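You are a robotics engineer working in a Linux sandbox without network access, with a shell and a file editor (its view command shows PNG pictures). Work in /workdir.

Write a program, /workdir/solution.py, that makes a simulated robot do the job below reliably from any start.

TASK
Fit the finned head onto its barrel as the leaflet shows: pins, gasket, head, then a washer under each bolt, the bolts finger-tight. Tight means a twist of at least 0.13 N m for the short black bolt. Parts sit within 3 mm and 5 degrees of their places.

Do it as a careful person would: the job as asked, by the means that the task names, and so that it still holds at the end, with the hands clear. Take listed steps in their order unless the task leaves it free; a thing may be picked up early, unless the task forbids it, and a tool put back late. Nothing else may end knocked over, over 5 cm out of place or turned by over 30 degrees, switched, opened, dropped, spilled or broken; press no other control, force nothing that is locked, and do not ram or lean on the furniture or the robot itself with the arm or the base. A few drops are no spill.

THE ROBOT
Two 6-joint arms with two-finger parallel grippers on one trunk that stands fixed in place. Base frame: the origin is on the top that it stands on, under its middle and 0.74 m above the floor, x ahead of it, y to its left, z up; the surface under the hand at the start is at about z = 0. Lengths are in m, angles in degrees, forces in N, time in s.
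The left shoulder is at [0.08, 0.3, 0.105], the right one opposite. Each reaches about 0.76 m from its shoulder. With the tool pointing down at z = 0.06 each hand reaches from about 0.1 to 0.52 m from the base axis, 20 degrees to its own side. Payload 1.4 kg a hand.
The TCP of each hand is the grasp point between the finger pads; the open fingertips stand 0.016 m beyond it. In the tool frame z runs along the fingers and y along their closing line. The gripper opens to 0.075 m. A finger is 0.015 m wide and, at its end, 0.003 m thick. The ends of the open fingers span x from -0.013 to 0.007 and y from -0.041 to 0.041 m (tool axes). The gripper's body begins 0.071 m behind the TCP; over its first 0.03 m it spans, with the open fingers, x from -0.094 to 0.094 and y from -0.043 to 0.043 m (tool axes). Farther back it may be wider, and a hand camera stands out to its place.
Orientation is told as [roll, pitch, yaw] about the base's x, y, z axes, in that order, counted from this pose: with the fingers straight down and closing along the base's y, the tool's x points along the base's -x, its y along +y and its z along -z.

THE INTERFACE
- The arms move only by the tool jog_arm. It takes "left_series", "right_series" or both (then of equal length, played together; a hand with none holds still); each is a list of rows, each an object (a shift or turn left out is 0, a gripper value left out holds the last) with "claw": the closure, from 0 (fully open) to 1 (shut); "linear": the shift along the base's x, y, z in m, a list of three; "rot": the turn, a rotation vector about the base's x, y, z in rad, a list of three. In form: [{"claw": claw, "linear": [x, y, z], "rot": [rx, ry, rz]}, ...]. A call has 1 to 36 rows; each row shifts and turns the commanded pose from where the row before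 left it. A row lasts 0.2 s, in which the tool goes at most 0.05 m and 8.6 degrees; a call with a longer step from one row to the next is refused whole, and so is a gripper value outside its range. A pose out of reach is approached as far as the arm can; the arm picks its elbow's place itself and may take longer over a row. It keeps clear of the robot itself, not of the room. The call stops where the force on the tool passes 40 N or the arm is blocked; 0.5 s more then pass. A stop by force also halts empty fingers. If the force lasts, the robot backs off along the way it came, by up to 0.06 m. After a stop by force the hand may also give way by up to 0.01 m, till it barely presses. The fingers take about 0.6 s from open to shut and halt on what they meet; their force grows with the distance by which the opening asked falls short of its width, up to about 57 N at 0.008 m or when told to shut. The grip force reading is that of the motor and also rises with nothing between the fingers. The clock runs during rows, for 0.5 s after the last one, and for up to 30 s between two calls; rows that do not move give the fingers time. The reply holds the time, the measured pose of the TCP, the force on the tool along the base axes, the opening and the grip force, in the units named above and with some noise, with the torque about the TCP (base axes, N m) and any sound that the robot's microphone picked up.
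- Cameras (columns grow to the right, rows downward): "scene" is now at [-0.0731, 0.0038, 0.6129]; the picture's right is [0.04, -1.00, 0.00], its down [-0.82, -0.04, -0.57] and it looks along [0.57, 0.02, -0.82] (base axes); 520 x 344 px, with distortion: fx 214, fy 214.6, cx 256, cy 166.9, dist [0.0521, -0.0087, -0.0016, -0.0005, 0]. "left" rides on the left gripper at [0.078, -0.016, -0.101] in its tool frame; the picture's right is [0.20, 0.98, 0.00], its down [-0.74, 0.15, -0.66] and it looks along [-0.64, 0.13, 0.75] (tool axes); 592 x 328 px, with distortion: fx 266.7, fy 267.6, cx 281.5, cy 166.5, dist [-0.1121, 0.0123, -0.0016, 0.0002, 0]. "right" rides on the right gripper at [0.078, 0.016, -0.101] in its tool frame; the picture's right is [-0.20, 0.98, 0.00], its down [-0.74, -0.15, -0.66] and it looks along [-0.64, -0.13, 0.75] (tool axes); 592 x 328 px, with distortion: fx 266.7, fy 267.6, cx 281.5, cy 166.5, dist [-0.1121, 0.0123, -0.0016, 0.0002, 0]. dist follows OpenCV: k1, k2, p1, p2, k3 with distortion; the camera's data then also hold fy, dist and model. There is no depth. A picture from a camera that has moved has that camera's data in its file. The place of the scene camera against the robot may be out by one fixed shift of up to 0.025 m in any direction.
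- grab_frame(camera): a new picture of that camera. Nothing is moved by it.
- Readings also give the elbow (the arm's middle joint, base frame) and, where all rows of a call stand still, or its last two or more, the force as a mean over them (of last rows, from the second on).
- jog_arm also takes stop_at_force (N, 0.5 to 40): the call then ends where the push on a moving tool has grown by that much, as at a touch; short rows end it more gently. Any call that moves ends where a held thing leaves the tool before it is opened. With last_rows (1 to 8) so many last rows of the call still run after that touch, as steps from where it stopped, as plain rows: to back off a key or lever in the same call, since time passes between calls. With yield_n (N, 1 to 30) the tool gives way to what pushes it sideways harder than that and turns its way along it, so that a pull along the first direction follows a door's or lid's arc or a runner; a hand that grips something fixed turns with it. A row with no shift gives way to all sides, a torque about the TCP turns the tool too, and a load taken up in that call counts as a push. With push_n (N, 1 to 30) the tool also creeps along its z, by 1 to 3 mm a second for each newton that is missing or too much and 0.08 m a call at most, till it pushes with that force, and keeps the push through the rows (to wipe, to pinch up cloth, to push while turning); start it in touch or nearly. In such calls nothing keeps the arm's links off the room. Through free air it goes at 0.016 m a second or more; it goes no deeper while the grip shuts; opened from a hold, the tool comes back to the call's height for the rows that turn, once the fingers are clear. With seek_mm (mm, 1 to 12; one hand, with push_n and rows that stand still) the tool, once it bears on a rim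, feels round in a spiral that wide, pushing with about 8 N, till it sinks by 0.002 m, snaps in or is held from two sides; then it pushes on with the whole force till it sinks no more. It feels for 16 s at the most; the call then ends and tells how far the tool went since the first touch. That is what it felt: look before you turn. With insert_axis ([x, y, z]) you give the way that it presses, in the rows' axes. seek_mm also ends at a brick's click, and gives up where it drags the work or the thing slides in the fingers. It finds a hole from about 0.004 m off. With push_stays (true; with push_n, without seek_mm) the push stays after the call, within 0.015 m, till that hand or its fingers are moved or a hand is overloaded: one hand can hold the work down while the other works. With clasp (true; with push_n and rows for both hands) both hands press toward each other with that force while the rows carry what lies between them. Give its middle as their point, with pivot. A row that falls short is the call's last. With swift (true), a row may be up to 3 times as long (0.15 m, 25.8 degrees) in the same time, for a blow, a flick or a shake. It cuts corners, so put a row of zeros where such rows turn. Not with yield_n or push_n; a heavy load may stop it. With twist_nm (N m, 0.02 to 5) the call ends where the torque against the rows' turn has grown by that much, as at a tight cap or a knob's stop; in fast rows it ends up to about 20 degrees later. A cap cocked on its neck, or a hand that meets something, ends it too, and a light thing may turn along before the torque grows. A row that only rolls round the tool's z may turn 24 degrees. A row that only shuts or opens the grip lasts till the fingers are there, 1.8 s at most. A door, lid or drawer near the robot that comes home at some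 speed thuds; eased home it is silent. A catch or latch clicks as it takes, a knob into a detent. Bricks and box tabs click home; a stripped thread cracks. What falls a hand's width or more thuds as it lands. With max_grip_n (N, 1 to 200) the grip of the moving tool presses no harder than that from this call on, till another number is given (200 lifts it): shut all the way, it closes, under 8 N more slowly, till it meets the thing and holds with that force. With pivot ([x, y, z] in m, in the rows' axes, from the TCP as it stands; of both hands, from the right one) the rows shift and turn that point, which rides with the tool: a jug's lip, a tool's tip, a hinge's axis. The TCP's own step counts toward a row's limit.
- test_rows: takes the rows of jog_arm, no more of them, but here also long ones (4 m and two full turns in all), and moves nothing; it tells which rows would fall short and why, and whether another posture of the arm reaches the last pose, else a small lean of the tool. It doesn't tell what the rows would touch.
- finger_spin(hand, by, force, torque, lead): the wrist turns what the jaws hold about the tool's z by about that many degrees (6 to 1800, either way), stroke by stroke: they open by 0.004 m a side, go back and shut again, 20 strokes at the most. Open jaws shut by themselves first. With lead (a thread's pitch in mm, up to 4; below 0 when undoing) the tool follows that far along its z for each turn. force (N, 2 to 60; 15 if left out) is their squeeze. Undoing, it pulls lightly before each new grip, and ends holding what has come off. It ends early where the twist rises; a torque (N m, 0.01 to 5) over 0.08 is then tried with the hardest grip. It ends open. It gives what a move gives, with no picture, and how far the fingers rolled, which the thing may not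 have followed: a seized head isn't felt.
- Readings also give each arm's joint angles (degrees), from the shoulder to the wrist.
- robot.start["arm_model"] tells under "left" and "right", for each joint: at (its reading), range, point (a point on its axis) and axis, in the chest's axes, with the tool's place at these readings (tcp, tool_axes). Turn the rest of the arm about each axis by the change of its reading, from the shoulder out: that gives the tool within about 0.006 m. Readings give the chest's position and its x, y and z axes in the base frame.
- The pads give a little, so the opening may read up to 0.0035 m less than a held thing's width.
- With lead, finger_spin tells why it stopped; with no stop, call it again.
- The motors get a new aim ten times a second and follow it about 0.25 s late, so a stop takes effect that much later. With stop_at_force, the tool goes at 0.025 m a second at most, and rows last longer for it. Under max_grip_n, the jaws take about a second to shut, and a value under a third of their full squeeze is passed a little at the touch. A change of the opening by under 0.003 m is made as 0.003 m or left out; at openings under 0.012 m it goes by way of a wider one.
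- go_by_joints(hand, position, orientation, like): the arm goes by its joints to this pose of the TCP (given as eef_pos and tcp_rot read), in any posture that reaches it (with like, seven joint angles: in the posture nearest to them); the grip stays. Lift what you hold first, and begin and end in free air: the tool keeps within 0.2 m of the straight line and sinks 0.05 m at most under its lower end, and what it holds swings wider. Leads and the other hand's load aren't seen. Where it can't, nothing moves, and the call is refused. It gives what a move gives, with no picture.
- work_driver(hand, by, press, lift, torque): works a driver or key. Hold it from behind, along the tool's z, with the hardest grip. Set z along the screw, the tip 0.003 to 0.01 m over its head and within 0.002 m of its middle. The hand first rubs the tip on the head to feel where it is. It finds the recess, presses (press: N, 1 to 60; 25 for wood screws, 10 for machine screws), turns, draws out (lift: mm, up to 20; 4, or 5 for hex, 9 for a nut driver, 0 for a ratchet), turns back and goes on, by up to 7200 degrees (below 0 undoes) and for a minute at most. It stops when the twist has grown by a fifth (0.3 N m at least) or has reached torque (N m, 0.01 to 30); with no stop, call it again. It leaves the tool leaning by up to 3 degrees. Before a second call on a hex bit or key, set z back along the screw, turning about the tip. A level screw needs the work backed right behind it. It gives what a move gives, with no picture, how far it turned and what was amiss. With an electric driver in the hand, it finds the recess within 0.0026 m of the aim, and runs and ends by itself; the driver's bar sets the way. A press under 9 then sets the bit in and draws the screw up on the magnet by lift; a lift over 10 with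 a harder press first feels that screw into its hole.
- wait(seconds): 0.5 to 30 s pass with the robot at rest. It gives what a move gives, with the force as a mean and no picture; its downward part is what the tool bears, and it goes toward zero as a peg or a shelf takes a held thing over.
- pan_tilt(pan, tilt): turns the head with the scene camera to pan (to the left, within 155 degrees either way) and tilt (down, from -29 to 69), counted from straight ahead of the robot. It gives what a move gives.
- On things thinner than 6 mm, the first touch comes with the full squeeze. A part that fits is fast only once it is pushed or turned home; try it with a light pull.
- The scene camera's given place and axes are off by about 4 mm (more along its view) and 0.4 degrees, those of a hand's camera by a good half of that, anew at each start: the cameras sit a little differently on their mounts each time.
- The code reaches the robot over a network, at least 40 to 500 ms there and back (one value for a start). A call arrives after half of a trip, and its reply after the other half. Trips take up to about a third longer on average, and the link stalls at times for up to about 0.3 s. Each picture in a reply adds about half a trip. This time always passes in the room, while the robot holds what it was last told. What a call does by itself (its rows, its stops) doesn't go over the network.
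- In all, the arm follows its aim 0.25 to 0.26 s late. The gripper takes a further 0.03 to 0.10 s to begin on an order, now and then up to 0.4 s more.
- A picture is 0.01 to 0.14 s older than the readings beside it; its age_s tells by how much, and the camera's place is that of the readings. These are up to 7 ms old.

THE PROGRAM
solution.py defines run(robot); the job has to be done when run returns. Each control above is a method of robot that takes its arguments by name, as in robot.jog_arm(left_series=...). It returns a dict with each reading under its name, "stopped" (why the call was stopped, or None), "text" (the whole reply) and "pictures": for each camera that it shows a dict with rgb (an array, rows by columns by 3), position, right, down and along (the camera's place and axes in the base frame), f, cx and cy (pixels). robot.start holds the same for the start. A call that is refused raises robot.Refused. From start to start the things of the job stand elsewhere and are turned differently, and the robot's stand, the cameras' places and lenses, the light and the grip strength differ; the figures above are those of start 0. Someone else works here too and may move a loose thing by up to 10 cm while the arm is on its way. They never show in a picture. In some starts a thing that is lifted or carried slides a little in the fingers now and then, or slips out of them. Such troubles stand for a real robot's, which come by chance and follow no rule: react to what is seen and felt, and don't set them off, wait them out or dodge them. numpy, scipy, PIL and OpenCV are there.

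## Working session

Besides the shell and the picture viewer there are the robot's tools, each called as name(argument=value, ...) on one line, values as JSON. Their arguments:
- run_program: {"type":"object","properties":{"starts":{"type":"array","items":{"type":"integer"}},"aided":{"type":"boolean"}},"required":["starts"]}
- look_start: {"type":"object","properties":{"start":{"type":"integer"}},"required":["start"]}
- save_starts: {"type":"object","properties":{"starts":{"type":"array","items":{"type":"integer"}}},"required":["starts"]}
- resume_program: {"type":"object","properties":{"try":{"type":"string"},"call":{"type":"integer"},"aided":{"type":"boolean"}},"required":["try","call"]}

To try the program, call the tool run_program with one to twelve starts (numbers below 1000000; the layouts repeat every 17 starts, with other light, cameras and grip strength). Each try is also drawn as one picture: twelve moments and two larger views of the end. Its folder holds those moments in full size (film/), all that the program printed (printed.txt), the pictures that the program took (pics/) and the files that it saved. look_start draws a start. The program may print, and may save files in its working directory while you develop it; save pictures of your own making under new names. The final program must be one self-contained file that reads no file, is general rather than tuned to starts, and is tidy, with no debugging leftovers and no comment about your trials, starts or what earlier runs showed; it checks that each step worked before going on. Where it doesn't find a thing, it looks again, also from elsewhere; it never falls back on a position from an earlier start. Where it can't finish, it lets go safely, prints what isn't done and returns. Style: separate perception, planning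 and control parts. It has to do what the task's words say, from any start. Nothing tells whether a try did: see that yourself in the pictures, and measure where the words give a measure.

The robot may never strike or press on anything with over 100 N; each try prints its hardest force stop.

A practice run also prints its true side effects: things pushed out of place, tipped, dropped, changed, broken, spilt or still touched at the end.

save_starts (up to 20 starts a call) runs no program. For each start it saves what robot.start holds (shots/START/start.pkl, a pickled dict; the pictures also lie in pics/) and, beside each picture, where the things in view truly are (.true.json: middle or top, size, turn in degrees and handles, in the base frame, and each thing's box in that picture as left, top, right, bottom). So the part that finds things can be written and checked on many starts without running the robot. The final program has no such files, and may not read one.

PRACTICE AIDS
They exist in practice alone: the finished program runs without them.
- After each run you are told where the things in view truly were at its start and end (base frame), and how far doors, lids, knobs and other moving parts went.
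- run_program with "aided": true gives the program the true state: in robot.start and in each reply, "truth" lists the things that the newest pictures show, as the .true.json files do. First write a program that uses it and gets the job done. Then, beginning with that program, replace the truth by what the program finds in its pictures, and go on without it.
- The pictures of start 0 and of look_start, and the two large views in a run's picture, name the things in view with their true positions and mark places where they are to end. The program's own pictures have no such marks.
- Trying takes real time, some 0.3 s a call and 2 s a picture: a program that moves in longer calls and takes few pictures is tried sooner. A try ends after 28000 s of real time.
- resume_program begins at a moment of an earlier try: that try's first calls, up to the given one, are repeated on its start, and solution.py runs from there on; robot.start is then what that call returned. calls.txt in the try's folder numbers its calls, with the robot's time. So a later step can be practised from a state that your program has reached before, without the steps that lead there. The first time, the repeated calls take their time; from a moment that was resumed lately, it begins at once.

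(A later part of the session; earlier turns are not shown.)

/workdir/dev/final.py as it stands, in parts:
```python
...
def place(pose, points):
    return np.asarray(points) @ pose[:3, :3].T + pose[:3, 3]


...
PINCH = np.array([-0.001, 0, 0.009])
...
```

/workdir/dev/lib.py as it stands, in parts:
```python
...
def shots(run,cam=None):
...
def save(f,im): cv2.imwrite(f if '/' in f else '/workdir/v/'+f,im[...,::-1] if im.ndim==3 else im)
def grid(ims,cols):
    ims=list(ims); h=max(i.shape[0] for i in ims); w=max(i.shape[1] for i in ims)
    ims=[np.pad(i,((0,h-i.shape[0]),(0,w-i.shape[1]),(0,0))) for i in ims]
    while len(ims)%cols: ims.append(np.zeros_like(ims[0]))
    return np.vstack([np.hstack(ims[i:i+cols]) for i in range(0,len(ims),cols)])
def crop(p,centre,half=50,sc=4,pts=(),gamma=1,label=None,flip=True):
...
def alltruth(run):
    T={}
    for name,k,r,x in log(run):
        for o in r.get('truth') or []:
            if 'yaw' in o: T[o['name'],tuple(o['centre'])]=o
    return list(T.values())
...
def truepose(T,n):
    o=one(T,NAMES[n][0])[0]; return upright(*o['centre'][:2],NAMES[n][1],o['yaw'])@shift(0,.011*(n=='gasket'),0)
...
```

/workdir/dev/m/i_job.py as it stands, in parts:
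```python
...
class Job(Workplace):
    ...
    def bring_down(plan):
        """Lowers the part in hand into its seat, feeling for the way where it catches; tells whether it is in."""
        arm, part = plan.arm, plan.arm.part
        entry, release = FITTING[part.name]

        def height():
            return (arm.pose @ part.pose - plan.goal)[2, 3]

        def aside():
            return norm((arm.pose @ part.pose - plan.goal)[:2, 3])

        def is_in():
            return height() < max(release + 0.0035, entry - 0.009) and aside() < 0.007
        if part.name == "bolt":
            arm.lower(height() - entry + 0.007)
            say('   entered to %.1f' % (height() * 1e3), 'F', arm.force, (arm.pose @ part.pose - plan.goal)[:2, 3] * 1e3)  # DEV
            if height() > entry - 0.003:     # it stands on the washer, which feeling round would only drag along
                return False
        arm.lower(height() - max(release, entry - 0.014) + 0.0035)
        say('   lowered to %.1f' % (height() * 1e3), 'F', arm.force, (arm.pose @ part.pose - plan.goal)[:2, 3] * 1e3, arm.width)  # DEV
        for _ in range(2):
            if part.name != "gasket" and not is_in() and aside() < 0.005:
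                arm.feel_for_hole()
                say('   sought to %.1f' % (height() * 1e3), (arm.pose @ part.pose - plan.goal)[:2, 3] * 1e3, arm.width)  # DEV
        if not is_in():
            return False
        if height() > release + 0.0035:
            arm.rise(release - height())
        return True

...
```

```bash
cd /workdir/dev; cat m/e_held.py m/f_grip.py
```

```text
# ---------------------------------------------------------------- perception: parts in the hand and on the stack

PINCH = np.array([-0.001, 0, 0.009])
# How far off its seat a part may be: sideways and up in millimetres, tilted in degrees.
SEAT_SLACK = {"pin": (1.8, 2, 5), "gasket": (3, 2.8, 2.5), "head": (3, 2.4, 2), "washer": (2.7, 1.8, 5), "bolt": (2.5, 3, 5)}


def marks_of(name):
    """Points that a camera should see to tell where a part is."""
    return SHAPES[name](Z)[::8, :3] if name in FRONTS else CORES[name]


def fit_in_hand(pictures, hand, held, shape):
    """Fits a part that was gripped in a certain way; the fit's pose counts from the hand's."""
    def outline(eye):
        return carried(held, shape(place(inv(held), eye)))
    fit = track(pictures, hand, outline, spread((1.2, 0.8, 1.2), (1, 2, 1)), (4, 3, 3, 2, 2), pivot=PINCH)
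    fit.pose = inv(hand) @ fit.pose @ held
    return fit


def fit_slipped(pictures, hand, held, shape):
    """Fits a part that may have slid down between the fingers, or swung about them."""
    down = unit(-hand[2, :3] * (1, 0, 1))
    slips = [shift(*PINCH + down * slide) @ turn(1, swing) @ shift(*-PINCH)
             for slide in (-0.003, 0, 0.003, 0.006, 0.009) for swing in (0, -6, 6, -13, 13, -22, 22)]
    return max((fit_in_hand(pictures, hand, slip @ held, shape) for slip in slips), key=lambda fit: fit.support)


def fit_on_stack(pictures, name, goal):
    """Fits a part at its seat or, if that is plainly better, beside or over it; what is sunk in the stack is left out."""
    sunk = {"pin": 0.014, "bolt": 0.04}.get(name, -1)

    def outline(eye):
        edges = SHAPES[name](eye)
        return edges[edges[:, 2] > sunk]
    if name == "washer":
        offsets, leeway = [(0, 0, 0), *ring(0, 0.003, 6), *ring(0, 0.006, 10)], spread((2, 2, 0.15), (0.5, 0.5, 0.01))
    else:
        offsets = Z * np.arange(0, 0.042 if name == "bolt" else 0.014, 0.003)[:, None]
        leeway = spread(1.5, (1, 1, 1 if name in FRONTS else 0.01))
    fits = [track(pictures, shift(*offset) @ goal, outline, leeway, (4, 3, 2, 2)) for offset in offsets]
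    return max(fits, key=lambda fit: fit.support + 0.08 * is_seated(name, fit.pose, goal))


def find_on_stack(pictures, name, goal):
    """The pose of a part near its seat, or None. A bright pin hardly shows on the deck, but the dark hole is gone."""
    fit = fit_on_stack(pictures, name, goal)
    say('   inspect', name, 'score %.2f shown %.2f' % (fit.score, fit.shown), gap(goal, fit.pose) / U6, dev_miss(Thing(name, fit.pose)))  # DEV
    if name == "pin":
        darkness = np.mean([hole_darkness(picture, place(goal, PIN_DEPTH * Z)) for picture in pictures])
        say('   darkness %.2f' % darkness)  # DEV
        return None if darkness > 0.5 else fit.pose if fit.score > 0.6 else goal
    return fit.pose if fit.score > (0.4 if name == "bolt" else 0.5) else None


def is_seated(name, pose, goal):
    if pose is None:
        return False
    miss, (sideways, up, tilt) = gap(goal, pose) / spread(1, 1), SEAT_SLACK[name]
    return norm(miss[:2]) < sideways and abs(miss[2]) < up and norm(miss[3:5]) < tilt


def hole_darkness(picture, mouth):
    """By what share a small hole in the deck is darker than the deck round it."""
    inside, beside = (picture.sample(picture.pixels(mouth + ring(0, radius, 12)))[0].mean(1) for radius in (0.002, 0.009))
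    return 1 - np.median(inside) / np.median(beside)


# ---------------------------------------------------------------- planning: grips

PAD = np.array([(x, 0, z) for z in np.arange(3, 15.5, 0.5) for x in np.arange(6, -16, -0.5)
                if z < 14.4 + 0.16 * x and x > -6.5 - 0.88 * (13.5 - z)]) * MM
HOVER, SPIN_OPENING, DETOUR_COST = 0.06, 0.031, 1.5

# Where the parts belong, counted from the barrel; the bolts as they rest before they are turned.
HEAD_TOP = GASKET_THICKNESS + BOSS_HEIGHT
TIGHT_BOLT_Z, LOOSE_BOLT_RISE, THREAD_LEAD = HEAD_TOP + WASHER_THICKNESS - SHANK_LENGTH, 0.0065, 0.0015
SEATS = {"pin": [shift(x, y, -PIN_DEPTH) for x, y in PIN_HOLES],
         "gasket": [shift(0, 0, GASKET_THICKNESS)], "head": [shift(0, 0, GASKET_THICKNESS)],
         "washer": [shift(x, y, HEAD_TOP) for x, y in BOLT_HOLES],
         "bolt": [shift(x, y, TIGHT_BOLT_Z + LOOSE_BOLT_RISE) for x, y in BOLT_HOLES]}
# How high over its seat a part first meets the stack, and how high over it the fingers let go.
FITTING = {"pin": (0.012, 0.0), "gasket": (0.012, 0.005), "head": (0.01, 0.0), "washer": (0.0, 0.001),
           "bolt": (0.0385, 0.008)}


class Grip:
    """A way to hold a part: the hand's pose in the part's frame, its opening before, the width after, and a cost."""

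    def __init__(self, pose, opening, width, cost=0.0):
        self.pose, self.opening, self.width, self.cost = pose, opening, width, cost


def pinch(lean, floor, top, depth=1.0):
    """The hand leaning on a round part, its fingertips down to a floor and at most a depth past the part's axis."""
    pose, side = tool_pose((0, 0, 0), 0, lean), np.sign(lean)
    pad = place(pose, PAD)
    rise = floor - pad[:, 2].min()
    past = pad[:, 0] * side
    return shift(-side * max(past[pad[:, 2] + rise < top].mean(), past.max() - depth), 0, rise) @ pose


def end_grips(floor, top, opening, width, depths):
    upright_grips = [Grip(pinch(lean, floor, top), opening, width, abs(lean - 22) / 60) for lean in (5, 15, 25, 35)]
    return upright_grips + [Grip(pinch(lean, floor, top, depth), opening, width, cost + 0.4 * k) for k, depth in enumerate(depths)
                            for lean, cost in ((44, 0.5), (52, 0.6), (60, 0.9), (-36, 1.0), (-45, 1.0))]


def side_grips(name, places, opening, width):
    """Grips across a rod that lies, good only for laying it down elsewhere."""
    grips = [Grip(shift(0, 0, s) @ turn(1, -90) @ tool_pose((0, 0, 0), heading, lean) @ shift(-0.002 * (lean > 0), 0, -0.011),
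                  opening, width, k / 10 + abs(lean) / 100)
             for k, s in enumerate(places) for heading in (0, 180) for lean in (0, -12, 20)]
    shut, body = np.vstack(both_fingers(FINGER_SKIN, width + 0.003)), Thing(name, np.eye(4)).blocks()
    return [grip for grip in grips if min(block.distance(place(grip.pose, shut)).min() for block in body) > 0]


def length_grips(length):
    """Grips on both ends of a rod that lies, for where its sides can't be got at."""
    return [Grip(shift(0, 0, length / 2) @ turn(1, -90) @ tool_pose((0, 0, 0), heading, lean) @ shift(-x, 0, -z),
                 length + 0.012, length - 0.001, 0.8 + lean / 80)
            for heading in (90, 270) for lean, x, z in ((0, 0, 0.011), (20, 0.002, 0.012), (40, 0.0042, 0.0127))]


GRIPS = {"pin": end_grips(0.0135, PIN_LENGTH, 0.02, 0.0085, (0.0038,)),
         "bolt": end_grips(0.049, BOLT_LENGTH, 0.028, 0.0177, (0.008, 0.006)),
         "washer": [Grip(pinch(lean, floor, WASHER_THICKNESS), 0.032, 0.022, cost + lean / 25)
                    for lean in (0, 8, 16, 24, 32) for floor, cost in ((-0.0013, 0), (0.0012, 0.8))],
         "gasket": [Grip(tool_pose((x, y, -0.001), heading, lean) @ shift(0.002, 0, -0.0095), 0.043, width, abs(lean - 12) / 60)
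                    for lean in (0, 10, 20, 30) for x, y, width, headings in
                    ((0.0414, -0.003, 0.028, (90, 270)), (-0.0414, -0.003, 0.028, (90, 270)), (0, 0.0394, 0.024, (0, 180)))
                    for heading in headings],
         "head": [Grip(tool_pose((0, 0, 0.046), heading, lean) @ shift(*-PINCH), 0.044, 0.0274, abs(lean - 22) / 60)
                  for lean in (5, 15, 25, 33) for heading in range(0, 360, 15)]}
DETOUR_GRIPS = {"head": GRIPS["head"], "washer": GRIPS["washer"], "gasket": [],
                "pin": side_grips("pin", (0.012,), 0.019, 0.0085) + length_grips(PIN_LENGTH) + GRIPS["pin"][4:],
                "bolt": side_grips("bolt", (0.029, 0.022, 0.015, 0.008), 0.018, 0.008) + side_grips("bolt", (0.056,), 0.028, 0.0177)
                + length_grips(BOLT_LENGTH) + GRIPS["bolt"][4:]}


def like_poses(name, pose):
    """The poses in which a part looks the same."""
    if name in FRONTS:
        return [pose]
    ends = [np.eye(4)] if name == "bolt" else [np.eye(4), shift(0, 0, BODIES[name][0][3]) @ turn(1, 180)]
    return [pose @ end @ turn(2, spin) for end in ends for spin in range(0, 360, 10)]


class Transfer:
    """A plan for one arm to take a part with a grip and to set it down: on its seat or, as a detour, at a rest."""

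    def __init__(self, arm, grip, start, goal, cost, rest=None):
        self.arm, self.grip, self.start, self.goal, self.cost = arm, grip, start, goal, cost
        self.rest, self.held = rest, inv(grip.pose)


class GripPlanner:
    """Chooses how an arm takes and sets down a part among the given obstacles."""

    def __init__(self, arm, name, seat, blocks, failed=()):
        self.arm, self.name, self.seat, self.blocks, self.failed = arm, name, seat, blocks, failed
        self.rooms, self.settings = {}, {}

    def cost(self, grip):
        """A grip costs more once it has gone wrong, and a little more once anything has with this arm."""
        return grip.cost + sum(0.25 + 0.5 * (plan.grip is grip) for plan in self.failed if plan.arm is self.arm)

    def easiest(self, grip, poses, lift, raised=0.0):
        """The cost of the easiest of a part's poses for a grip, and that pose."""
        if grip.opening not in self.rooms:
            self.rooms[grip.opening] = Room(self.arm.kin, self.blocks, grip.opening)
        room, best = self.rooms[grip.opening], (np.inf, None)
        for pose in poses:
            hand = shift(0, 0, raised) @ pose @ grip.pose
            if hand[2, 2] < -0.45 and abs(hand[2, 1]) < 0.37:
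                cost = room.strain(hand, lift) + 5 * hand[2, 1] ** 2
                if cost < best[0]:
                    eye = place(shift(0, 0, 0.03) @ hand, self.arm.kin.mount[:3, 3])
                    cost += 1.5 * (1 - in_sight(eye, place(pose, CORES.get(self.name, [Z * 0.05])) + 0.004 * Z,
                                                self.blocks).mean()) * (raised == 0)
                best = min(best, (cost, pose), key=lambda b: b[0])
        return best

    def taking(self, grip, pose):
        return self.easiest(grip, like_poses(self.name, pose), HOVER)

    def setting(self, grip):
        if grip not in self.settings:
            entry, release = FITTING[self.name]
            self.settings[grip] = self.easiest(grip, like_poses(self.name, self.seat)[:36], entry - release + 0.03, release + 0.003)
        return self.settings[grip]

    def transfer(self, start, limit):
        """The cheapest plan to bring the part from a pose to its seat, if one costs less than a limit."""
        best = None
        for cost, grip in sorted(((self.cost(grip), grip) for grip in GRIPS[self.name]), key=lambda g: g[0]):
            take, first = self.taking(grip, start) if cost < limit else (np.inf, None)
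            put, last = self.setting(grip) if cost + take < limit else (np.inf, None)
            if cost + take + put < limit:
                limit = cost + take + put
                best = Transfer(self.arm, grip, first, last, limit)
        return best

    def free_spots(self, other_arm=None, count=8):
        """Flat places with room round them, the handiest for this arm and the one that follows first."""
        spots = box_corners(np.arange(0.16, 0.47, 0.02), np.arange(-0.42, 0.43, 0.02), [0])
        ground = [block for block in self.blocks if block.corners()[:, 2].max() < 0.01]
        levels = heights(ground, spots[:, None] + ring(0, 0.017 if self.name == "washer" else 0.04, 8))
        spots[:, 2] = levels.max(1)
        room = np.min([block.distance(spots + 0.008 * Z) for block in self.blocks if block not in ground], 0)
        stretch = np.max([np.abs(norm(spots - arm.kin.base, axis=1) - 0.29) for arm in (self.arm, other_arm or self.arm)], 0)
        merit = (np.minimum(room, 0.065) - 0.12 * stretch + 0.005 * (spots[:, 2] > 0)
                 - (np.ptp(levels, axis=1) > 0.001) - (room < 0.04) - (stretch > 0.17))
        for _ in range(count):
            if merit.max() > -0.5:
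                spot = spots[merit.argmax()]
                merit[norm(spots - spot, axis=1) < 0.05] = -1
                yield spot, ground

    def rests(self, start, other_arm):
        """Groups of poses in which a part may be laid down: a large one turned where it is, a small one on a free spot."""
        if self.name in FRONTS:
            near = [block for block in self.blocks if block.corners()[:, 2].max() > start[2, 3] + 0.001]
            for rest in (start @ turn(2, yaw) for yaw in (90, -90, 60, -60, 120, -120, 30, -30, 150, -150)):
                body = skin(Thing(self.name, rest).blocks()[0].corners(), 0.01)
                if min(block.distance(body).min() for block in near) > 0.003:
                    yield [rest]
        else:
            yaws = np.arange(0, 360, 20.0)
            for spot, ground in self.free_spots(other_arm):
                yield lying(self.name, ground, np.tile(spot, (len(yaws), 1)), yaws) if self.name in KEELS else [shift(*spot)]

    def laying(self, grip, rest):
        poses = [rest, rest @ turn(2, 180)] if lies(rest) else like_poses(self.name, rest)[:36]
        return self.easiest(grip, poses, HOVER, 0.002)

    def detour(self, start, onward_planner, limit):
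        """The cheapest plan to lay a part down so that the next planner's arm can take it as its seat needs."""
        least = min(onward_planner.cost(grip) + onward_planner.setting(grip)[0] for grip in GRIPS[self.name])
        takings = [(*self.taking(grip, start), grip) for grip in DETOUR_GRIPS[self.name]
                   if DETOUR_COST + self.cost(grip) + least < limit]
        takings = sorted(((cost + self.cost(grip) + DETOUR_COST, first, grip) for cost, first, grip in takings), key=lambda t: t[0])
        takings, best = [taking for taking in takings if taking[0] + least < limit][:40 if self.name in FRONTS else 8], None
        for rests in self.rests(start, onward_planner.arm) if takings else []:
            for rest in rests:
                onward = onward_planner.transfer(rest, min(limit - takings[0][0], least + 3))
                for take, first, grip in takings if onward else []:
                    put, last = self.laying(grip, rest) if take + onward.cost < limit else (np.inf, None)
                    if take + put + onward.cost < limit:
                        limit = take + put + onward.cost
                        best = Transfer(self.arm, grip, first, last, limit, rest)
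            if best and best.cost < takings[0][0] + least + 1.2:
                break
        return best


def spinning(kin, blocks, top):
    """The cost, the lean and the first and last heading of the best strokes for turning a bolt with its top here."""
    room, headings, best = Room(kin, blocks, SPIN_OPENING), azimuth(kin, top) + np.arange(105, -106, -15), (np.inf,)
    for lean in (6, 13, 20, 27, 34, 41):
        strains = [room.strain(spin_pose(top, heading, lean), 0.03) for heading in headings]
        for steps in (8, 12):
            for k in range(len(headings) - steps):
                cost = max(strains[k:k + steps + 1]) + lean / 30 + 0.3 * (steps == 8)
                best = min(best, (cost, lean, headings[k], headings[k + steps]))
    return best


def spin_pose(top, heading, lean):
    return upright(*top, heading) @ pinch(lean, -0.008, 0)
```

```bash
cd /workdir/dev; cat m/g_arm.py
```

```text
# ---------------------------------------------------------------- control: one arm

OPEN_WIDTH = 0.075
# By how many degrees a joint trails its aim: at no load, and for each N m of load.
FRICTION, FRICTION_PER_LOAD = np.array([0.33, 0.34, 0.3, 0.55, 0.53, 0.58]), np.array([0, 0.11, 0.1, 0.28, 0.5, 0])
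DROOP = np.array([0, 0.15, 0.2, 0.07, 0, 0])
GIVE = np.array([0.72, 0.7, 0.76, 3.5, 6.0, 4.0])     # degrees for each N m
WEIGHTS = {"pin": 0.15, "gasket": 1.0, "head": 5.5, "washer": 0.1, "bolt": 0.35}
KICK_GAIN = np.array([0.6, 0.6, 0.63, 0.7, 0.62, 0.45])


class Arm:
    """Moves one arm, whose soft joints stick and lag, and takes its camera's pictures."""

    def __init__(self, robot, side):
        self.robot, self.side = robot, side
        self.kin = Kinematics(side)
        self.reading, self.play = None, np.zeros(6)
        self.read(robot.start)
        self.aim, self.aim_known = self.reading.copy(), False
        self.extra_kick = np.zeros((2, 6))
        self.fix, self.lens = np.eye(4), None
        self.part, self.partner, self.is_shut = None, None, False

    def note(self, reply):
        """Takes in a reply for both arms, since one that rests may creep."""
        for arm in (self, self.partner):
            arm.read(reply)
        return reply

    def read(self, reply):
        """Takes this arm's readings; the rounded joint angles are sharpened by the hand's pose."""
        def value(name):
            return np.array(reply[f"{self.side}_{name}"], float)

        q = np.delete(value("joint angles"), 2)
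        read = frame(Rotation.from_euler("xyz", value("tcp_rot"), degrees=True).as_matrix(), value("eef_pos"))
        weight = 1 / spread(0.05, 0.04)
        rows = np.vstack([self.kin.slopes(q) * weight[:, None], np.eye(6) / 0.04])
        misses = gap(self.kin.nominal(q), read @ FINGERS_DOWN) * weight
        q = q + np.linalg.lstsq(rows, np.r_[misses, np.zeros(6)], rcond=None)[0]
        if self.reading is not None:
            self.play = np.clip(self.play - (q - self.reading), -BACKLASH, BACKLASH)
        self.reading, self.width, self.torque = q, float(value("gripper_width")), value("wrist_torque")
        self.force = value("wrist_force")  # DEV

    @property
    def q(self):
        return self.reading + self.play

    @property
    def pose(self):
        """The hand's pose, with what the last picture has shown to be amiss in this posture."""
        return self.fix @ self.kin.true(self.q)

    def solve(self, pose, margin=0.5):
        q = self.kin.solve(inv(self.fix) @ pose, margin)
        if q is None:
            raise Trouble("a pose is out of the arm's reach")
        return q

    def hulls(self):
        return [place(self.pose, hull) for hull in hand_hulls(self.width)]

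    def picture(self, data=None):
        picture = Picture(data or self.robot.grab_frame(camera=self.side)["pictures"][self.side])
        picture.pose, picture.kin, picture.q = self.pose @ self.kin.mount, self.kin, self.q
        picture.hidden = picture.cover(self.hulls())
        self.lens = picture
        return picture

    # -- the joints' aim

    def load(self, q):
        """The torques from the weight of the part in hand, whose pose counts from the hand's."""
        if self.part is None:
            return np.zeros(6)
        frames = self.kin.links(q)
        return WEIGHTS[self.part.name] * self.kin.levers(frames, place(frames[-1] @ self.part.pose, 0.018 * Z))

    def band(self, q):
        """How far each joint's aim must lead it before it moves."""
        return FRICTION + FRICTION_PER_LOAD * np.abs(self.kin.torques(q) + self.load(q))

    def holding(self, q):
        """The aim at which the joints rest at q with nothing to spare on either side."""
        return q - DROOP - GIVE * self.load(q) + (self.extra_kick[0] - self.extra_kick[1]) / 2

    def dragging(self, q, step):
        return self.holding(q) + self.band(q) * np.clip(step / 0.3, -1, 1)

    def lose_aims(self):
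        """Notes that a stop has set the aims of both arms to where they stood."""
        for arm in (self, self.partner):
            arm.aim, arm.aim_known = arm.holding(arm.reading), False

    def regain_aim(self):
        """Sets the aim afresh after a call that has changed it in a way of its own."""
        if not self.aim_known:
            self.extra_kick[:] = 0
            self.aim = np.clip(self.holding(self.reading), LOWER + 1, UPPER - 1)
            pose = self.kin.nominal(self.aim)
            angles = Rotation.from_matrix((pose @ FINGERS_DOWN)[:3, :3]).as_euler("xyz", degrees=True)
            self.note(self.robot.go_by_joints(hand=self.side, position=list(pose[:3, 3]), orientation=list(angles),
                                              like=list(np.insert(self.aim, 2, 0))))
            self.aim_known = True

    def rows_to(self, start, goal, speed):
        """Rows that carry the joints' aim evenly from start to goal."""
        count = 1
        while True:
            poses = [self.kin.nominal(start + (goal - start) * i / count) for i in range(count + 1)]
            steps = np.array([gap(a, b) for a, b in zip(poses, poses[1:])])
            excess = max(norm(steps[:, :3], axis=1).max() / 0.045, norm(steps[:, 3:], axis=1).max() / 0.14) / speed
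            if excess <= 1:
                return [{"linear": list(s[:3]), "rot": list(s[3:])} for s in steps]
            count = max(count + 1, int(count * excess))

    def run(self, way, speed=1.0, width=None, **options):
        """Leads the joints' aim through waypoints; tells whether the arm was stopped on the way."""
        way = [np.clip(q, LOWER + 0.3, UPPER - 0.3) for q in way]
        speeds = np.broadcast_to(speed, len(way))
        rows = [row for a, b, v in zip([self.aim] + way, way, speeds) for row in self.rows_to(a, b, v)]
        if width is not None:
            self.is_shut = width == 0
            rows[0]["claw"] = float(np.clip(1 - width / OPEN_WIDTH, 0, 1))
        self.aim = way[-1]
        for first in range(0, len(rows), 36):
            reply = self.note(self.robot.jog_arm(**{f"{self.side}_series": rows[first:first + 36]}, **options))
            if reply["stopped"] or "short by" in reply["text"]:
                self.lose_aims()
                return True
        return False

    # -- moves

    def travel(self, way, speed=0.8, width=None):
        """Goes through free air by joint waypoints."""
        self.regain_aim()
        self.extra_kick *= 0.5
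        self.fix = np.eye(4)
        goal = way[-1]
        step = goal - ([self.reading] + way)[-2]
        slowing = goal - step * min(1, 3 / max(np.abs(step).max(), 1e-6))
        aims = [self.holding(q) for corner in way[:-1] for q in (corner, corner)]
        aims += [self.dragging(slowing, step)] + [self.dragging(goal, step)] * 4 + [self.holding(goal)]
        if self.run(aims, [speed] * (len(aims) - 5) + [0.2, 1, 1, 1, 1], width):
            raise Trouble("the arm was stopped on its way")

    def slide(self, goal, speed=0.2, **options):
        """Moves the hand straight to a pose."""
        self.regain_aim()
        start = self.pose
        step = gap(start, goal)
        way = [self.solve(shift(*step[:3] * share) @ turned_about(start, start[:3, 3], step[3:] * share))
               for share in (0.25, 0.5, 0.75, 1)]
        steps = np.diff([self.q] + way, axis=0) * len(way)
        aims = [self.dragging(q, step) for q, step in zip(way, steps)]
        aims = [self.dragging(self.reading, steps[0])] + aims + [aims[-1]] * 2 + [self.holding(way[-1])]
        if self.run(aims, [1] + [speed] * len(way) + [1] * 3, **options):
            raise Trouble("the arm was stopped in a straight move")

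    def rise(self, height):
        """Moves the hand straight up or down; at the edge of its reach, by the shoulder alone."""
        goal = shift(0, 0, height) @ self.pose
        if self.kin.solve(inv(self.fix) @ goal, 1) is None:
            self.lower(-height, 0.2)
        else:
            self.slide(goal)

    def nudge(self, step):
        """Kicks the joints on by small angles, and learns how hard each has to be kicked."""
        start, sign, side = self.reading, np.sign(step), (step < 0).astype(int)
        beyond = np.minimum(np.abs(step) / KICK_GAIN, np.abs(step) + 0.4) + self.extra_kick.mean(0)
        rest = self.holding(start + step)
        kick = self.holding(start) + sign * (1.1 * self.band(start) + beyond)
        rest[0] += sign[0] * 0.8 * FRICTION[0]
        if self.run([kick, kick, rest, rest]):
            raise Trouble("the arm was stopped in a small move")
        short = (step - (self.reading - start)) * sign
        stuck = (short > 0.75 * np.abs(step)) & (step != 0)
        lesson = np.clip(short, -0.8, 0.8) + 0.08 * stuck
        self.extra_kick[side, range(6)] += lesson
        self.extra_kick[1 - side, range(6)] -= np.where(np.abs(lesson) > 0.35, 0.5 * lesson, 0)

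    def settle(self, goal, at=PINCH, slack=0.5, height_slack=1.5, twist_slack=2.0, rounds=10):
        """Brings a point on the hand within so many millimetres of where a pose would have it."""
        for _ in range(rounds):
            miss = np.r_[place(goal, at) - place(self.pose, at), gap(self.pose, goal)[3:]] / spread(1, 1)
            if norm(miss[:2]) < slack and abs(miss[2]) < height_slack and abs(miss[5]) < twist_slack:
                return True
            slopes = self.kin.slopes(self.q, at) / spread(1, 1)[:, None]
            self.nudge(self.cheapest_step(slopes, miss, np.array([slack, slack, height_slack, 1.2, 1.2, twist_slack])))
        return False

    @staticmethod
    def cheapest_step(slopes, miss, slack):
        """The joint step that best cancels a miss, counting how unsurely each joint obeys."""
        scatter = np.array([0.13, 0.16, 0.25, 0.14, 0.09, 0.1])
        slopes, miss = slopes / slack[:, None], miss / slack
        best = np.inf, None
        for used in map(np.array, itertools.product((False, True), repeat=6)):
            if used.any():
                step = np.zeros(6)
                step[used] = np.linalg.lstsq(slopes[:, used], miss, rcond=None)[0]
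                unsure = scatter * used * np.clip(0.4 + 2 * np.abs(step), 0, 1.2)
                cost = norm(slopes @ step - miss) ** 2 + norm(slopes * unsure) ** 2
                best = min(best, (cost, step), key=lambda b: b[0])
        return best[1]

    def lower(self, depth, speed=0.06):
        """Lowers the hand by its shoulder alone, so that it keeps its course; it gives way softly."""
        self.regain_aim()
        step = np.array([0, -depth / self.kin.slopes(self.q, PINCH)[2, 1], 0, 0, 0, 0])
        aim = self.dragging(self.reading + step, step)
        return self.run([self.dragging(self.reading, step), aim, aim, aim], [1, speed, 1, 1])

    def feel_for_hole(self):
        """Presses lightly down and feels round till the part in hand sinks."""
        self.note(self.robot.jog_arm(**{f"{self.side}_series": [{}] * 4}, push_n=4, seek_mm=3, insert_axis=[0, 0, -1]))
        self.lose_aims()

    def rest(self):
        """Stops pressing on whatever the hand touches."""
        self.regain_aim()
        self.run([self.holding(self.reading)] * 2)

    def grip(self, width, force=200):
        self.run([self.aim] * 4, width=width, max_grip_n=force)
        return self.width

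    def sweep(self, way, width, force=200):
        """Opens or shuts the fingers, and then leads the joints briskly along a curved way."""
        self.regain_aim()
        steps = np.gradient(np.array(way), axis=0)
        aims = [self.dragging(q, step) for q, step in zip(way, steps)]
        if self.run([self.aim] + aims + [aims[-1], self.holding(way[-1])], 2.2, width, max_grip_n=force, swift=True):
            raise Trouble("the arm was stopped in a turn")
```

```bash
cd /workdir; for d in runs/046_start*; do echo "== $d $(head -1 $d/out.txt | cut -c10-)"; sed -n '/PLAN bolt/,$p' $d/out.txt | grep -E "PLAN bolt|entered|lowered|sought" | sed -E 's/^\[[0-9]+ [0-9]+s c[0-9]+\] +//; s/F \[[^]]*\]//; s/ 0\.01[0-9]+$//; s/PLAN bolt (left|right) cost [0-9.]+ *(detour)? *at \[[^]]*\] tilt [-0-9]+ ->/\n  P\2/; s/entered to/e/; s/lowered to/l/; s/sought to/S/' | tr '\n' '|' | sed 's/|| *P/\n  P/g; s/  */ /g'; echo; done 2>&1 | cut -c1-260
```

```text
== runs/046_start53  OFF 0.0022 0.0
| P 52|e 35.1 [0.69 0.86]|l 32.7 [0.97 1.15]|S -0.4 [-2.4 3.1]
 Pdetour -7
 P 44|e 32.6 [-0.21 0.87]|l 31.7 [-0.09 0.61]|S -0.5 [-1.29 -1.45]
 Pdetour 8
 P 60|e 33.0 [ 0.11 -0.47]|l 23.1 [ 0.42 -0.15]
 Pdetour -4
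 Pdetour -4
 Pdetour -4
 P 52|e 33.3 [ 0.81 -1. ]|l 32.0 [ 2.47 -1.5 ]|S 0.2 [1.48 1.27]|
== runs/046_start56  OFF 0.0 0.0024
| P 25|e 31.3 [-0.13 -1.1 ]|l 20.1 [ 0.17 -1.05]
 P 35|e 37.6 [-1.69 1.68]|e 32.9 [0.57 0.35]|l 20.9 [ 0.24 -0.38]
 Pdetour -7
 P 44
 P -45|e 34.8 [2.06 2.42]|l 25.2 [3.08 2.87]
 Pdetour 13
 P 44|e 37.8 [0.29 3.16]|e 32.5 [0.01 0.14]|l 19.3 [-0.27 -0.1 ]|
== runs/046_start59  OFF 0.0 0.0024
| P 25|e 37.2 [-1.29 -1.6 ]|e 32.1 [1.03 0.5 ]|l 21.2 [ 0.57 -0.39]
 P 25|e 37.4 [-0.49 -0.83]|e 30.8 [ 0.73 -0.12]|l 21.7 [ 0.83 -0.48]
 P 52|e 33.8 [-0.89 -0.67]|l 22.3 [-0.22 -0.4 ]
 Pdetour -4
 P 52|e 31.5 [ 0.08 -1.7 ]|l 20.9 [-0.52 -1.48]|
== runs/046_start62  OFF 0.0022 0.0
| P 25|e 32.0 [-0.64 0.47]|l 20.9 [-1.56 0.4 ]
 P -45|e 33.6 [0.09 0.37]|l 32.4 [-0.74 1.54]|S 0.6 [-3.97 0.87]
 Pdetour -7
 P 44|e 33.1 [0.57 0.43]|l 31.9 [0.18 0.9 ]|S 1.0 [-1. -1.55]
 Pdetour -4
 P 60|e 32.5 [0.17 0.17]|l 24.2 [0.19 0.34]|
== runs/046_start63  OFF 0.0 0.0024
| P 52|e 30.3 [-1.06 -1.23]|l 22.2 [-1.06 -1.26]
 P 60|e 38.2 [-1.54 1.97]|e 33.8 [0.42 0.2 ]|l 19.7 [0.14 0.72]
 Pdetour 8
 P 52|e 33.0 [ 1.8 -1.21]|l 20.4 [ 1.45 -0.59]
 Pdetour -19
 P 44|e 32.7 [-1.65 -0.79]|l 22.4 [-0.75 -0.45]|
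== runs/046_start64  OFF 0.0022 0.0
| P 52
 P 52|e 33.4 [0.54 0.8 ]|l 24.3 [0.23 1.19]
 Pdetour 8
 P 60|e 32.4 [0.29 1.09]|l 20.1 [0.18 0.68]
 Pdetour 28
 P 44|e 32.5 [0.69 0.3 ]|l 22.5 [0.9 0.44]
 Pdetour 28
 P 44
 P 52
 P 44|e 31.2 [0.62 0.88]|l 21.6 [0.48 0.83]|
== runs/046_start65  OFF 0.0 0.0
| P 44|e 30.1 [ 0.14 -0.39]|l 19.8 [ 0.07 -0.63]
 P 35|e 30.7 [0.73 0.44]|l 20.3 [0.12 0.93]
 Pdetour 8
 P 44|e 29.7 [ 0.09 -0.24]|l 21.2 [ 0.12 -0.37]
 Pdetour -7
 P 44|e 33.2 [-0.52 -0.25]|l 30.7 [-0.2 0.16]|S -0.1 [-1.45 -1.75]|
== runs/046_start67  OFF 0.0 0.0
| P 35|e 32.1 [0.77 0.44]|l 26.7 [0.93 0.56]
 P 25|e 29.7 [0.23 0.22]|l 22.9 [ 0.65 -0.06]
 Pdetour 8
 P 52|e 32.6 [0.18 0.55]|l 32.2 [1.36 1.36]|S -0.1 [-1.07 -1.41]
 Pdetour -7
 P 44|e 31.6 [0.88 0.78]|l 21.9 [1.3 0.68]|
== runs/046_start71  OFF 0.0 0.0024
| P -45|e 34.4 [-1.13 -0.96]|l 30.4 [-2.83 1.22]|S 26.7 [-12.68 4.45]|
== runs/046_start72  OFF 0.0 0.0024
| P 25|e 31.8 [-0.79 -0.84]|l 22.3 [ 0.09 -0.61]
 P 44|e 33.4 [-1.38 0.65]|l 21.3 [-0.75 0.08]
 P 60|e 34.8 [-0.63 -1.09]|l 22.3 [-0.1 -0.66]
 P -45|e 36.8 [2.35 0.26]|e 37.7 [1.6 1.73]|e 34.1 [-0.38 1.43]|l 33.7 [3.58 2.81]|S 32.6 [ 7.15 -0.04]|e 36.5 [ 1.88 -0.63]|
== runs/046_start74  OFF 0.0 0.0
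| P 25|e 32.5 [0.75 0.54]|l 22.4 [0.38 0.26]
 P 35|e 31.3 [-0.37 0.49]|l 18.8 [-0.54 0.38]
 Pdetour 13
 P 52|e 31.0 [0.66 0.26]|l 19.8 [ 0.62 -0.1 ]
 Pdetour 40
 Pdetour 40
 Pdetour 40
 Pdetour 40|
== runs/046_start78  OFF 0.0 0.0024
| P 25|e 29.9 [-1.02 -2.28]|l 21.1 [-0.84 -2.13]
 Pdetour 8
 P 52|e 32.2 [-0.91 -1.92]|l 23.1 [-0.67 -1.2 ]
 P -45|e 32.5 [-0.12 2.17]|l 22.4 [-0.49 1.69]
 Pdetour -7
 P 44|e 37.6 [-0.52 3.06]|e 30.3 [0.22 0.94]|l 20.4 [0.16 1.03]|
```

```bash
cd /workdir/dev; cat lib.py | head -80; sed -n 250,276p ../runs/046_start71/calls.txt | cut -c1-150; ls ../runs/046_start71/pics | tail -24 | tr '\n' ' '
```

```text
import pickle,time,sys,glob,json
for f in open('/workdir/dev/order.txt').read().split(): exec(compile(open(f'/workdir/dev/m/{f}.py').read(),f'/workdir/dev/m/{f}.py','exec'))
np.set_printoptions(precision=2,suppress=True,linewidth=220); U6=spread(1,1)
def rundir(run): return glob.glob(f'/workdir/runs/{run}*')[0]
def log(run):
    f=open(rundir(run)+'/log.pkl','rb'); out=[]
    try:
        while True: out.append(pickle.load(f))
    except EOFError: pass
    return out[0] if isinstance(out[0],list) else out
def shots(run,cam=None):
    out=[]
    for name,k,r,x in log(run):
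        if name=='grab_frame' and (cam is None or k['camera']==cam):
            c=k['camera']; p=Picture(r['pictures'][c]); p.n=x['n']; p.cam=c; p.truth=r.get('truth'); p.x=x
            if c in x:
                p.kin=Kinematics(c); p.kin.set_flaws(x[c][1]); p.q=x[c][0]; p.w=x[c][2]; p.tool=p.kin.true(p.q); p.pose=p.tool@p.kin.mount
                p.hidden=p.cover([place(p.tool,h) for h in hand_hulls(p.w)])
            out.append(p)
    return out
def save(f,im): cv2.imwrite(f if '/' in f else '/workdir/v/'+f,im[...,::-1] if im.ndim==3 else im)
def grid(ims,cols):
    ims=list(ims); h=max(i.shape[0] for i in ims); w=max(i.shape[1] for i in ims)
    ims=[np.pad(i,((0,h-i.shape[0]),(0,w-i.shape[1]),(0,0))) for i in ims]
    while len(ims)%cols: ims.append(np.zeros_like(ims[0]))
    return np.vstack([np.hstack(ims[i:i+cols]) for i in range(0,len(ims),cols)])
def crop(p,centre,half=50,sc=4,pts=(),gamma=1,label=None,flip=True):
    c=np.rint(p.pixels(np.array(centre)) if len(centre)==3 else centre).astype(int); hx,hy=np.broadcast_to(half,2)
    im=cv2.warpAffine(p.rgb,np.array([[sc,0,(hx-c[0]+.5)*sc-.5],[0,sc,(hy-c[1]+.5)*sc-.5]],float),(int(2*hx*sc),int(2*hy*sc)),flags=cv2.INTER_CUBIC)
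    if gamma!=1: im=(255*(im/255.)**gamma).astype(np.uint8)
    for P,col in zip(pts,[(0,255,0),(255,0,255),(0,255,255),(255,255,0)]*3):
        if len(P)==0: continue
        uv=p.pixels(np.array(P)[:,:3]) if np.shape(P)[1]>2 else np.array(P)
        for u,v in (uv-c+[hx+.5,hy+.5])*sc-.5:
            if abs(u)<1e4 and abs(v)<1e4: cv2.circle(im,(int(round(u)),int(round(v))),1 if sc>=4 else 0,col,-1)
    if flip and getattr(p,'cam','')!='scene': im=im[::-1,::-1].copy()
    cv2.putText(im,str(label if label is not None else getattr(p,'n','')),(3,14),0,0.5,(255,0,0),1)
    return im
def outl(p,pose,shape): return carried(pose,shape(place(inv(pose),p.pose[:3,3])))
def motion(run,n0=0,n1=10**9,side=None):
    for name,k,r,x in log(run)[1:]:
        if n0<=x['n']<=n1 and 'time_s' in r and name!='grab_frame':
            for s in ([side] if side else [a for a in ('left','right') if a+'_series' in k or k.get('hand')==a]):
                print(x['n'],name,r['time_s'],s,np.array(r[s+'_eef_pos'])*1000,r[s+'_tcp_rot'],'F',r[s+'_wrist_force'],'w',r[s+'_gripper_width'],r[s+'_gripper_force'],r['stopped'] or '')
def ortho(p,z,x0,x1,y0,y1,res=0.0004,gamma=0.6,lines=True):
    ys,xs=np.meshgrid(np.arange(y1,y0,-res),np.arange(x1,x0,-res))
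    uv=p.pixels(np.stack([xs,ys,0*xs+z],-1)).astype(np.float32)
    im=cv2.remap(p.rgb,uv[...,0],uv[...,1],cv2.INTER_CUBIC); im=(255*(im/255.)**gamma).astype(np.uint8)
    if not lines: return im
    for x in np.arange(np.ceil(x0*100)+1,x1*100):
        v=int(round((x1-x/100)/res)); im[v:v+1,::4]=(255,0,0); cv2.putText(im,str(int(x*10)),(0,v),0,0.3,(255,0,0),1)
    for y in np.arange(np.ceil(y0*100)+1,y1*100):
        u=int(round((y1-y/100)/res)); im[::4,u:u+1]=(255,0,0)
        if y%2==0: cv2.putText(im,str(int(y*10)),(u-12,10),0,0.3,(0,0,255),1)
    return im
def things(s):
    out={}
    for c in ('scene','left','right'):
        d=json.load(open(f'/workdir/shots/{s}/pics/000_{c}.true.json')); d=d if isinstance(d,list) else d['things']
        for o in d:
            if 'yaw' in o: out[(o['name'],tuple(o['centre']))]=o
    return list(out.values())
def reg(p,pose,shape,lee=spread(3,.6)):
    f=track([p],pose,shape,lee); p.pose=pose@inv(f.pose)@p.pose; return f
def start(s):
    d=pickle.load(open(f'/workdir/shots/{s}/start.pkl','rb')); p=Picture(d['pictures']['scene']); p.cam='scene'; p.truth=things(s); p.n=s; return p
def one(truth,n): return [o for o in truth if o['name']==n and 'yaw' in o]

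def alltruth(run):
    T={}
    for name,k,r,x in log(run):
        for o in r.get('truth') or []:
            if 'yaw' in o: T[o['name'],tuple(o['centre'])]=o
    return list(T.values())
NAMES={'barrel':('finned cylinder barrel',.09),'gasket':('copper head gasket',.024),'head':('finned cylinder head',.008),'gasket board':('gasket board',0),'bolt board':('bolt board',0),'leaflet':('leaflet',0)}
def truepose(T,n):
    o=one(T,NAMES[n][0])[0]; return upright(*o['centre'][:2],NAMES[n][1],o['yaw'])@shift(0,.011*(n=='gasket'),0)
SURV=['024_start20']+['025_start%d'%s for s in (21,32,33,30,29,24,27,25)]
def truebench(T):
    b=Bench(); b.things=[Thing(n,truepose(T,n)) for n in NAMES if one(T,NAMES[n][0])]; return b
250 564.6 s jog_arm
251 566.4 s jog_arm
252 569.7 s jog_arm
253 575.9 s jog_arm
254 584.2 s jog_arm
255 584.5 s grab_frame
256 587.0 s jog_arm
257 588.6 s jog_arm
258 590.2 s jog_arm
259 591.8 s jog_arm
260 592.0 s grab_frame
261 594.3 s jog_arm
262 595.9 s jog_arm
263 597.5 s jog_arm
264 599.1 s jog_arm
265 599.4 s grab_frame
266 599.8 s grab_frame
267 600.2 s grab_frame
268 600.7 s grab_frame
269 603.0 s jog_arm
270 605.6 s jog_arm
271 618.2 s jog_arm
272 619.2 s go_by_joints
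273 621.6 s jog_arm
274 621.9 s grab_frame
275 623.3 s jog_arm
276_right.json 276_right.png 279_right.json 279_right.png 283_right.json 283_right.png 286_right.json 286_right.png 288_right.json 288_right.png 298_right.json 298_right.png 303_right.json 303_right.png 309_right.json 309_right.png 310_right.json 310_right.png 311_right.json 311_right.png 312_right.json 312_right.png 318_right.json 318_right.png 
```

```bash
cd /workdir/dev; rm -f ../v/a.png; cat > t1.py <<'E'
from lib import *
ims=[]
for run,ns in (('046_start71',(255,260,268,274)),('046_start72',(421,422,426,448,455))):
    for p in shots(run):
        if p.n in ns:
            T=alltruth(run); b=truepose(T,'barrel')
            c=place(p.tool,PINCH) if run.endswith('71') or p.cam=='right' else b[:3,3]+Z*0.05
            ims.append(crop(p,c-Z*0.03,(100,80),2.5,gamma=0.7,label=f'{p.n} {p.cam}'))
save('a.png',grid(ims,3))
E
python3 t1.py
```

```text
(no output)
```

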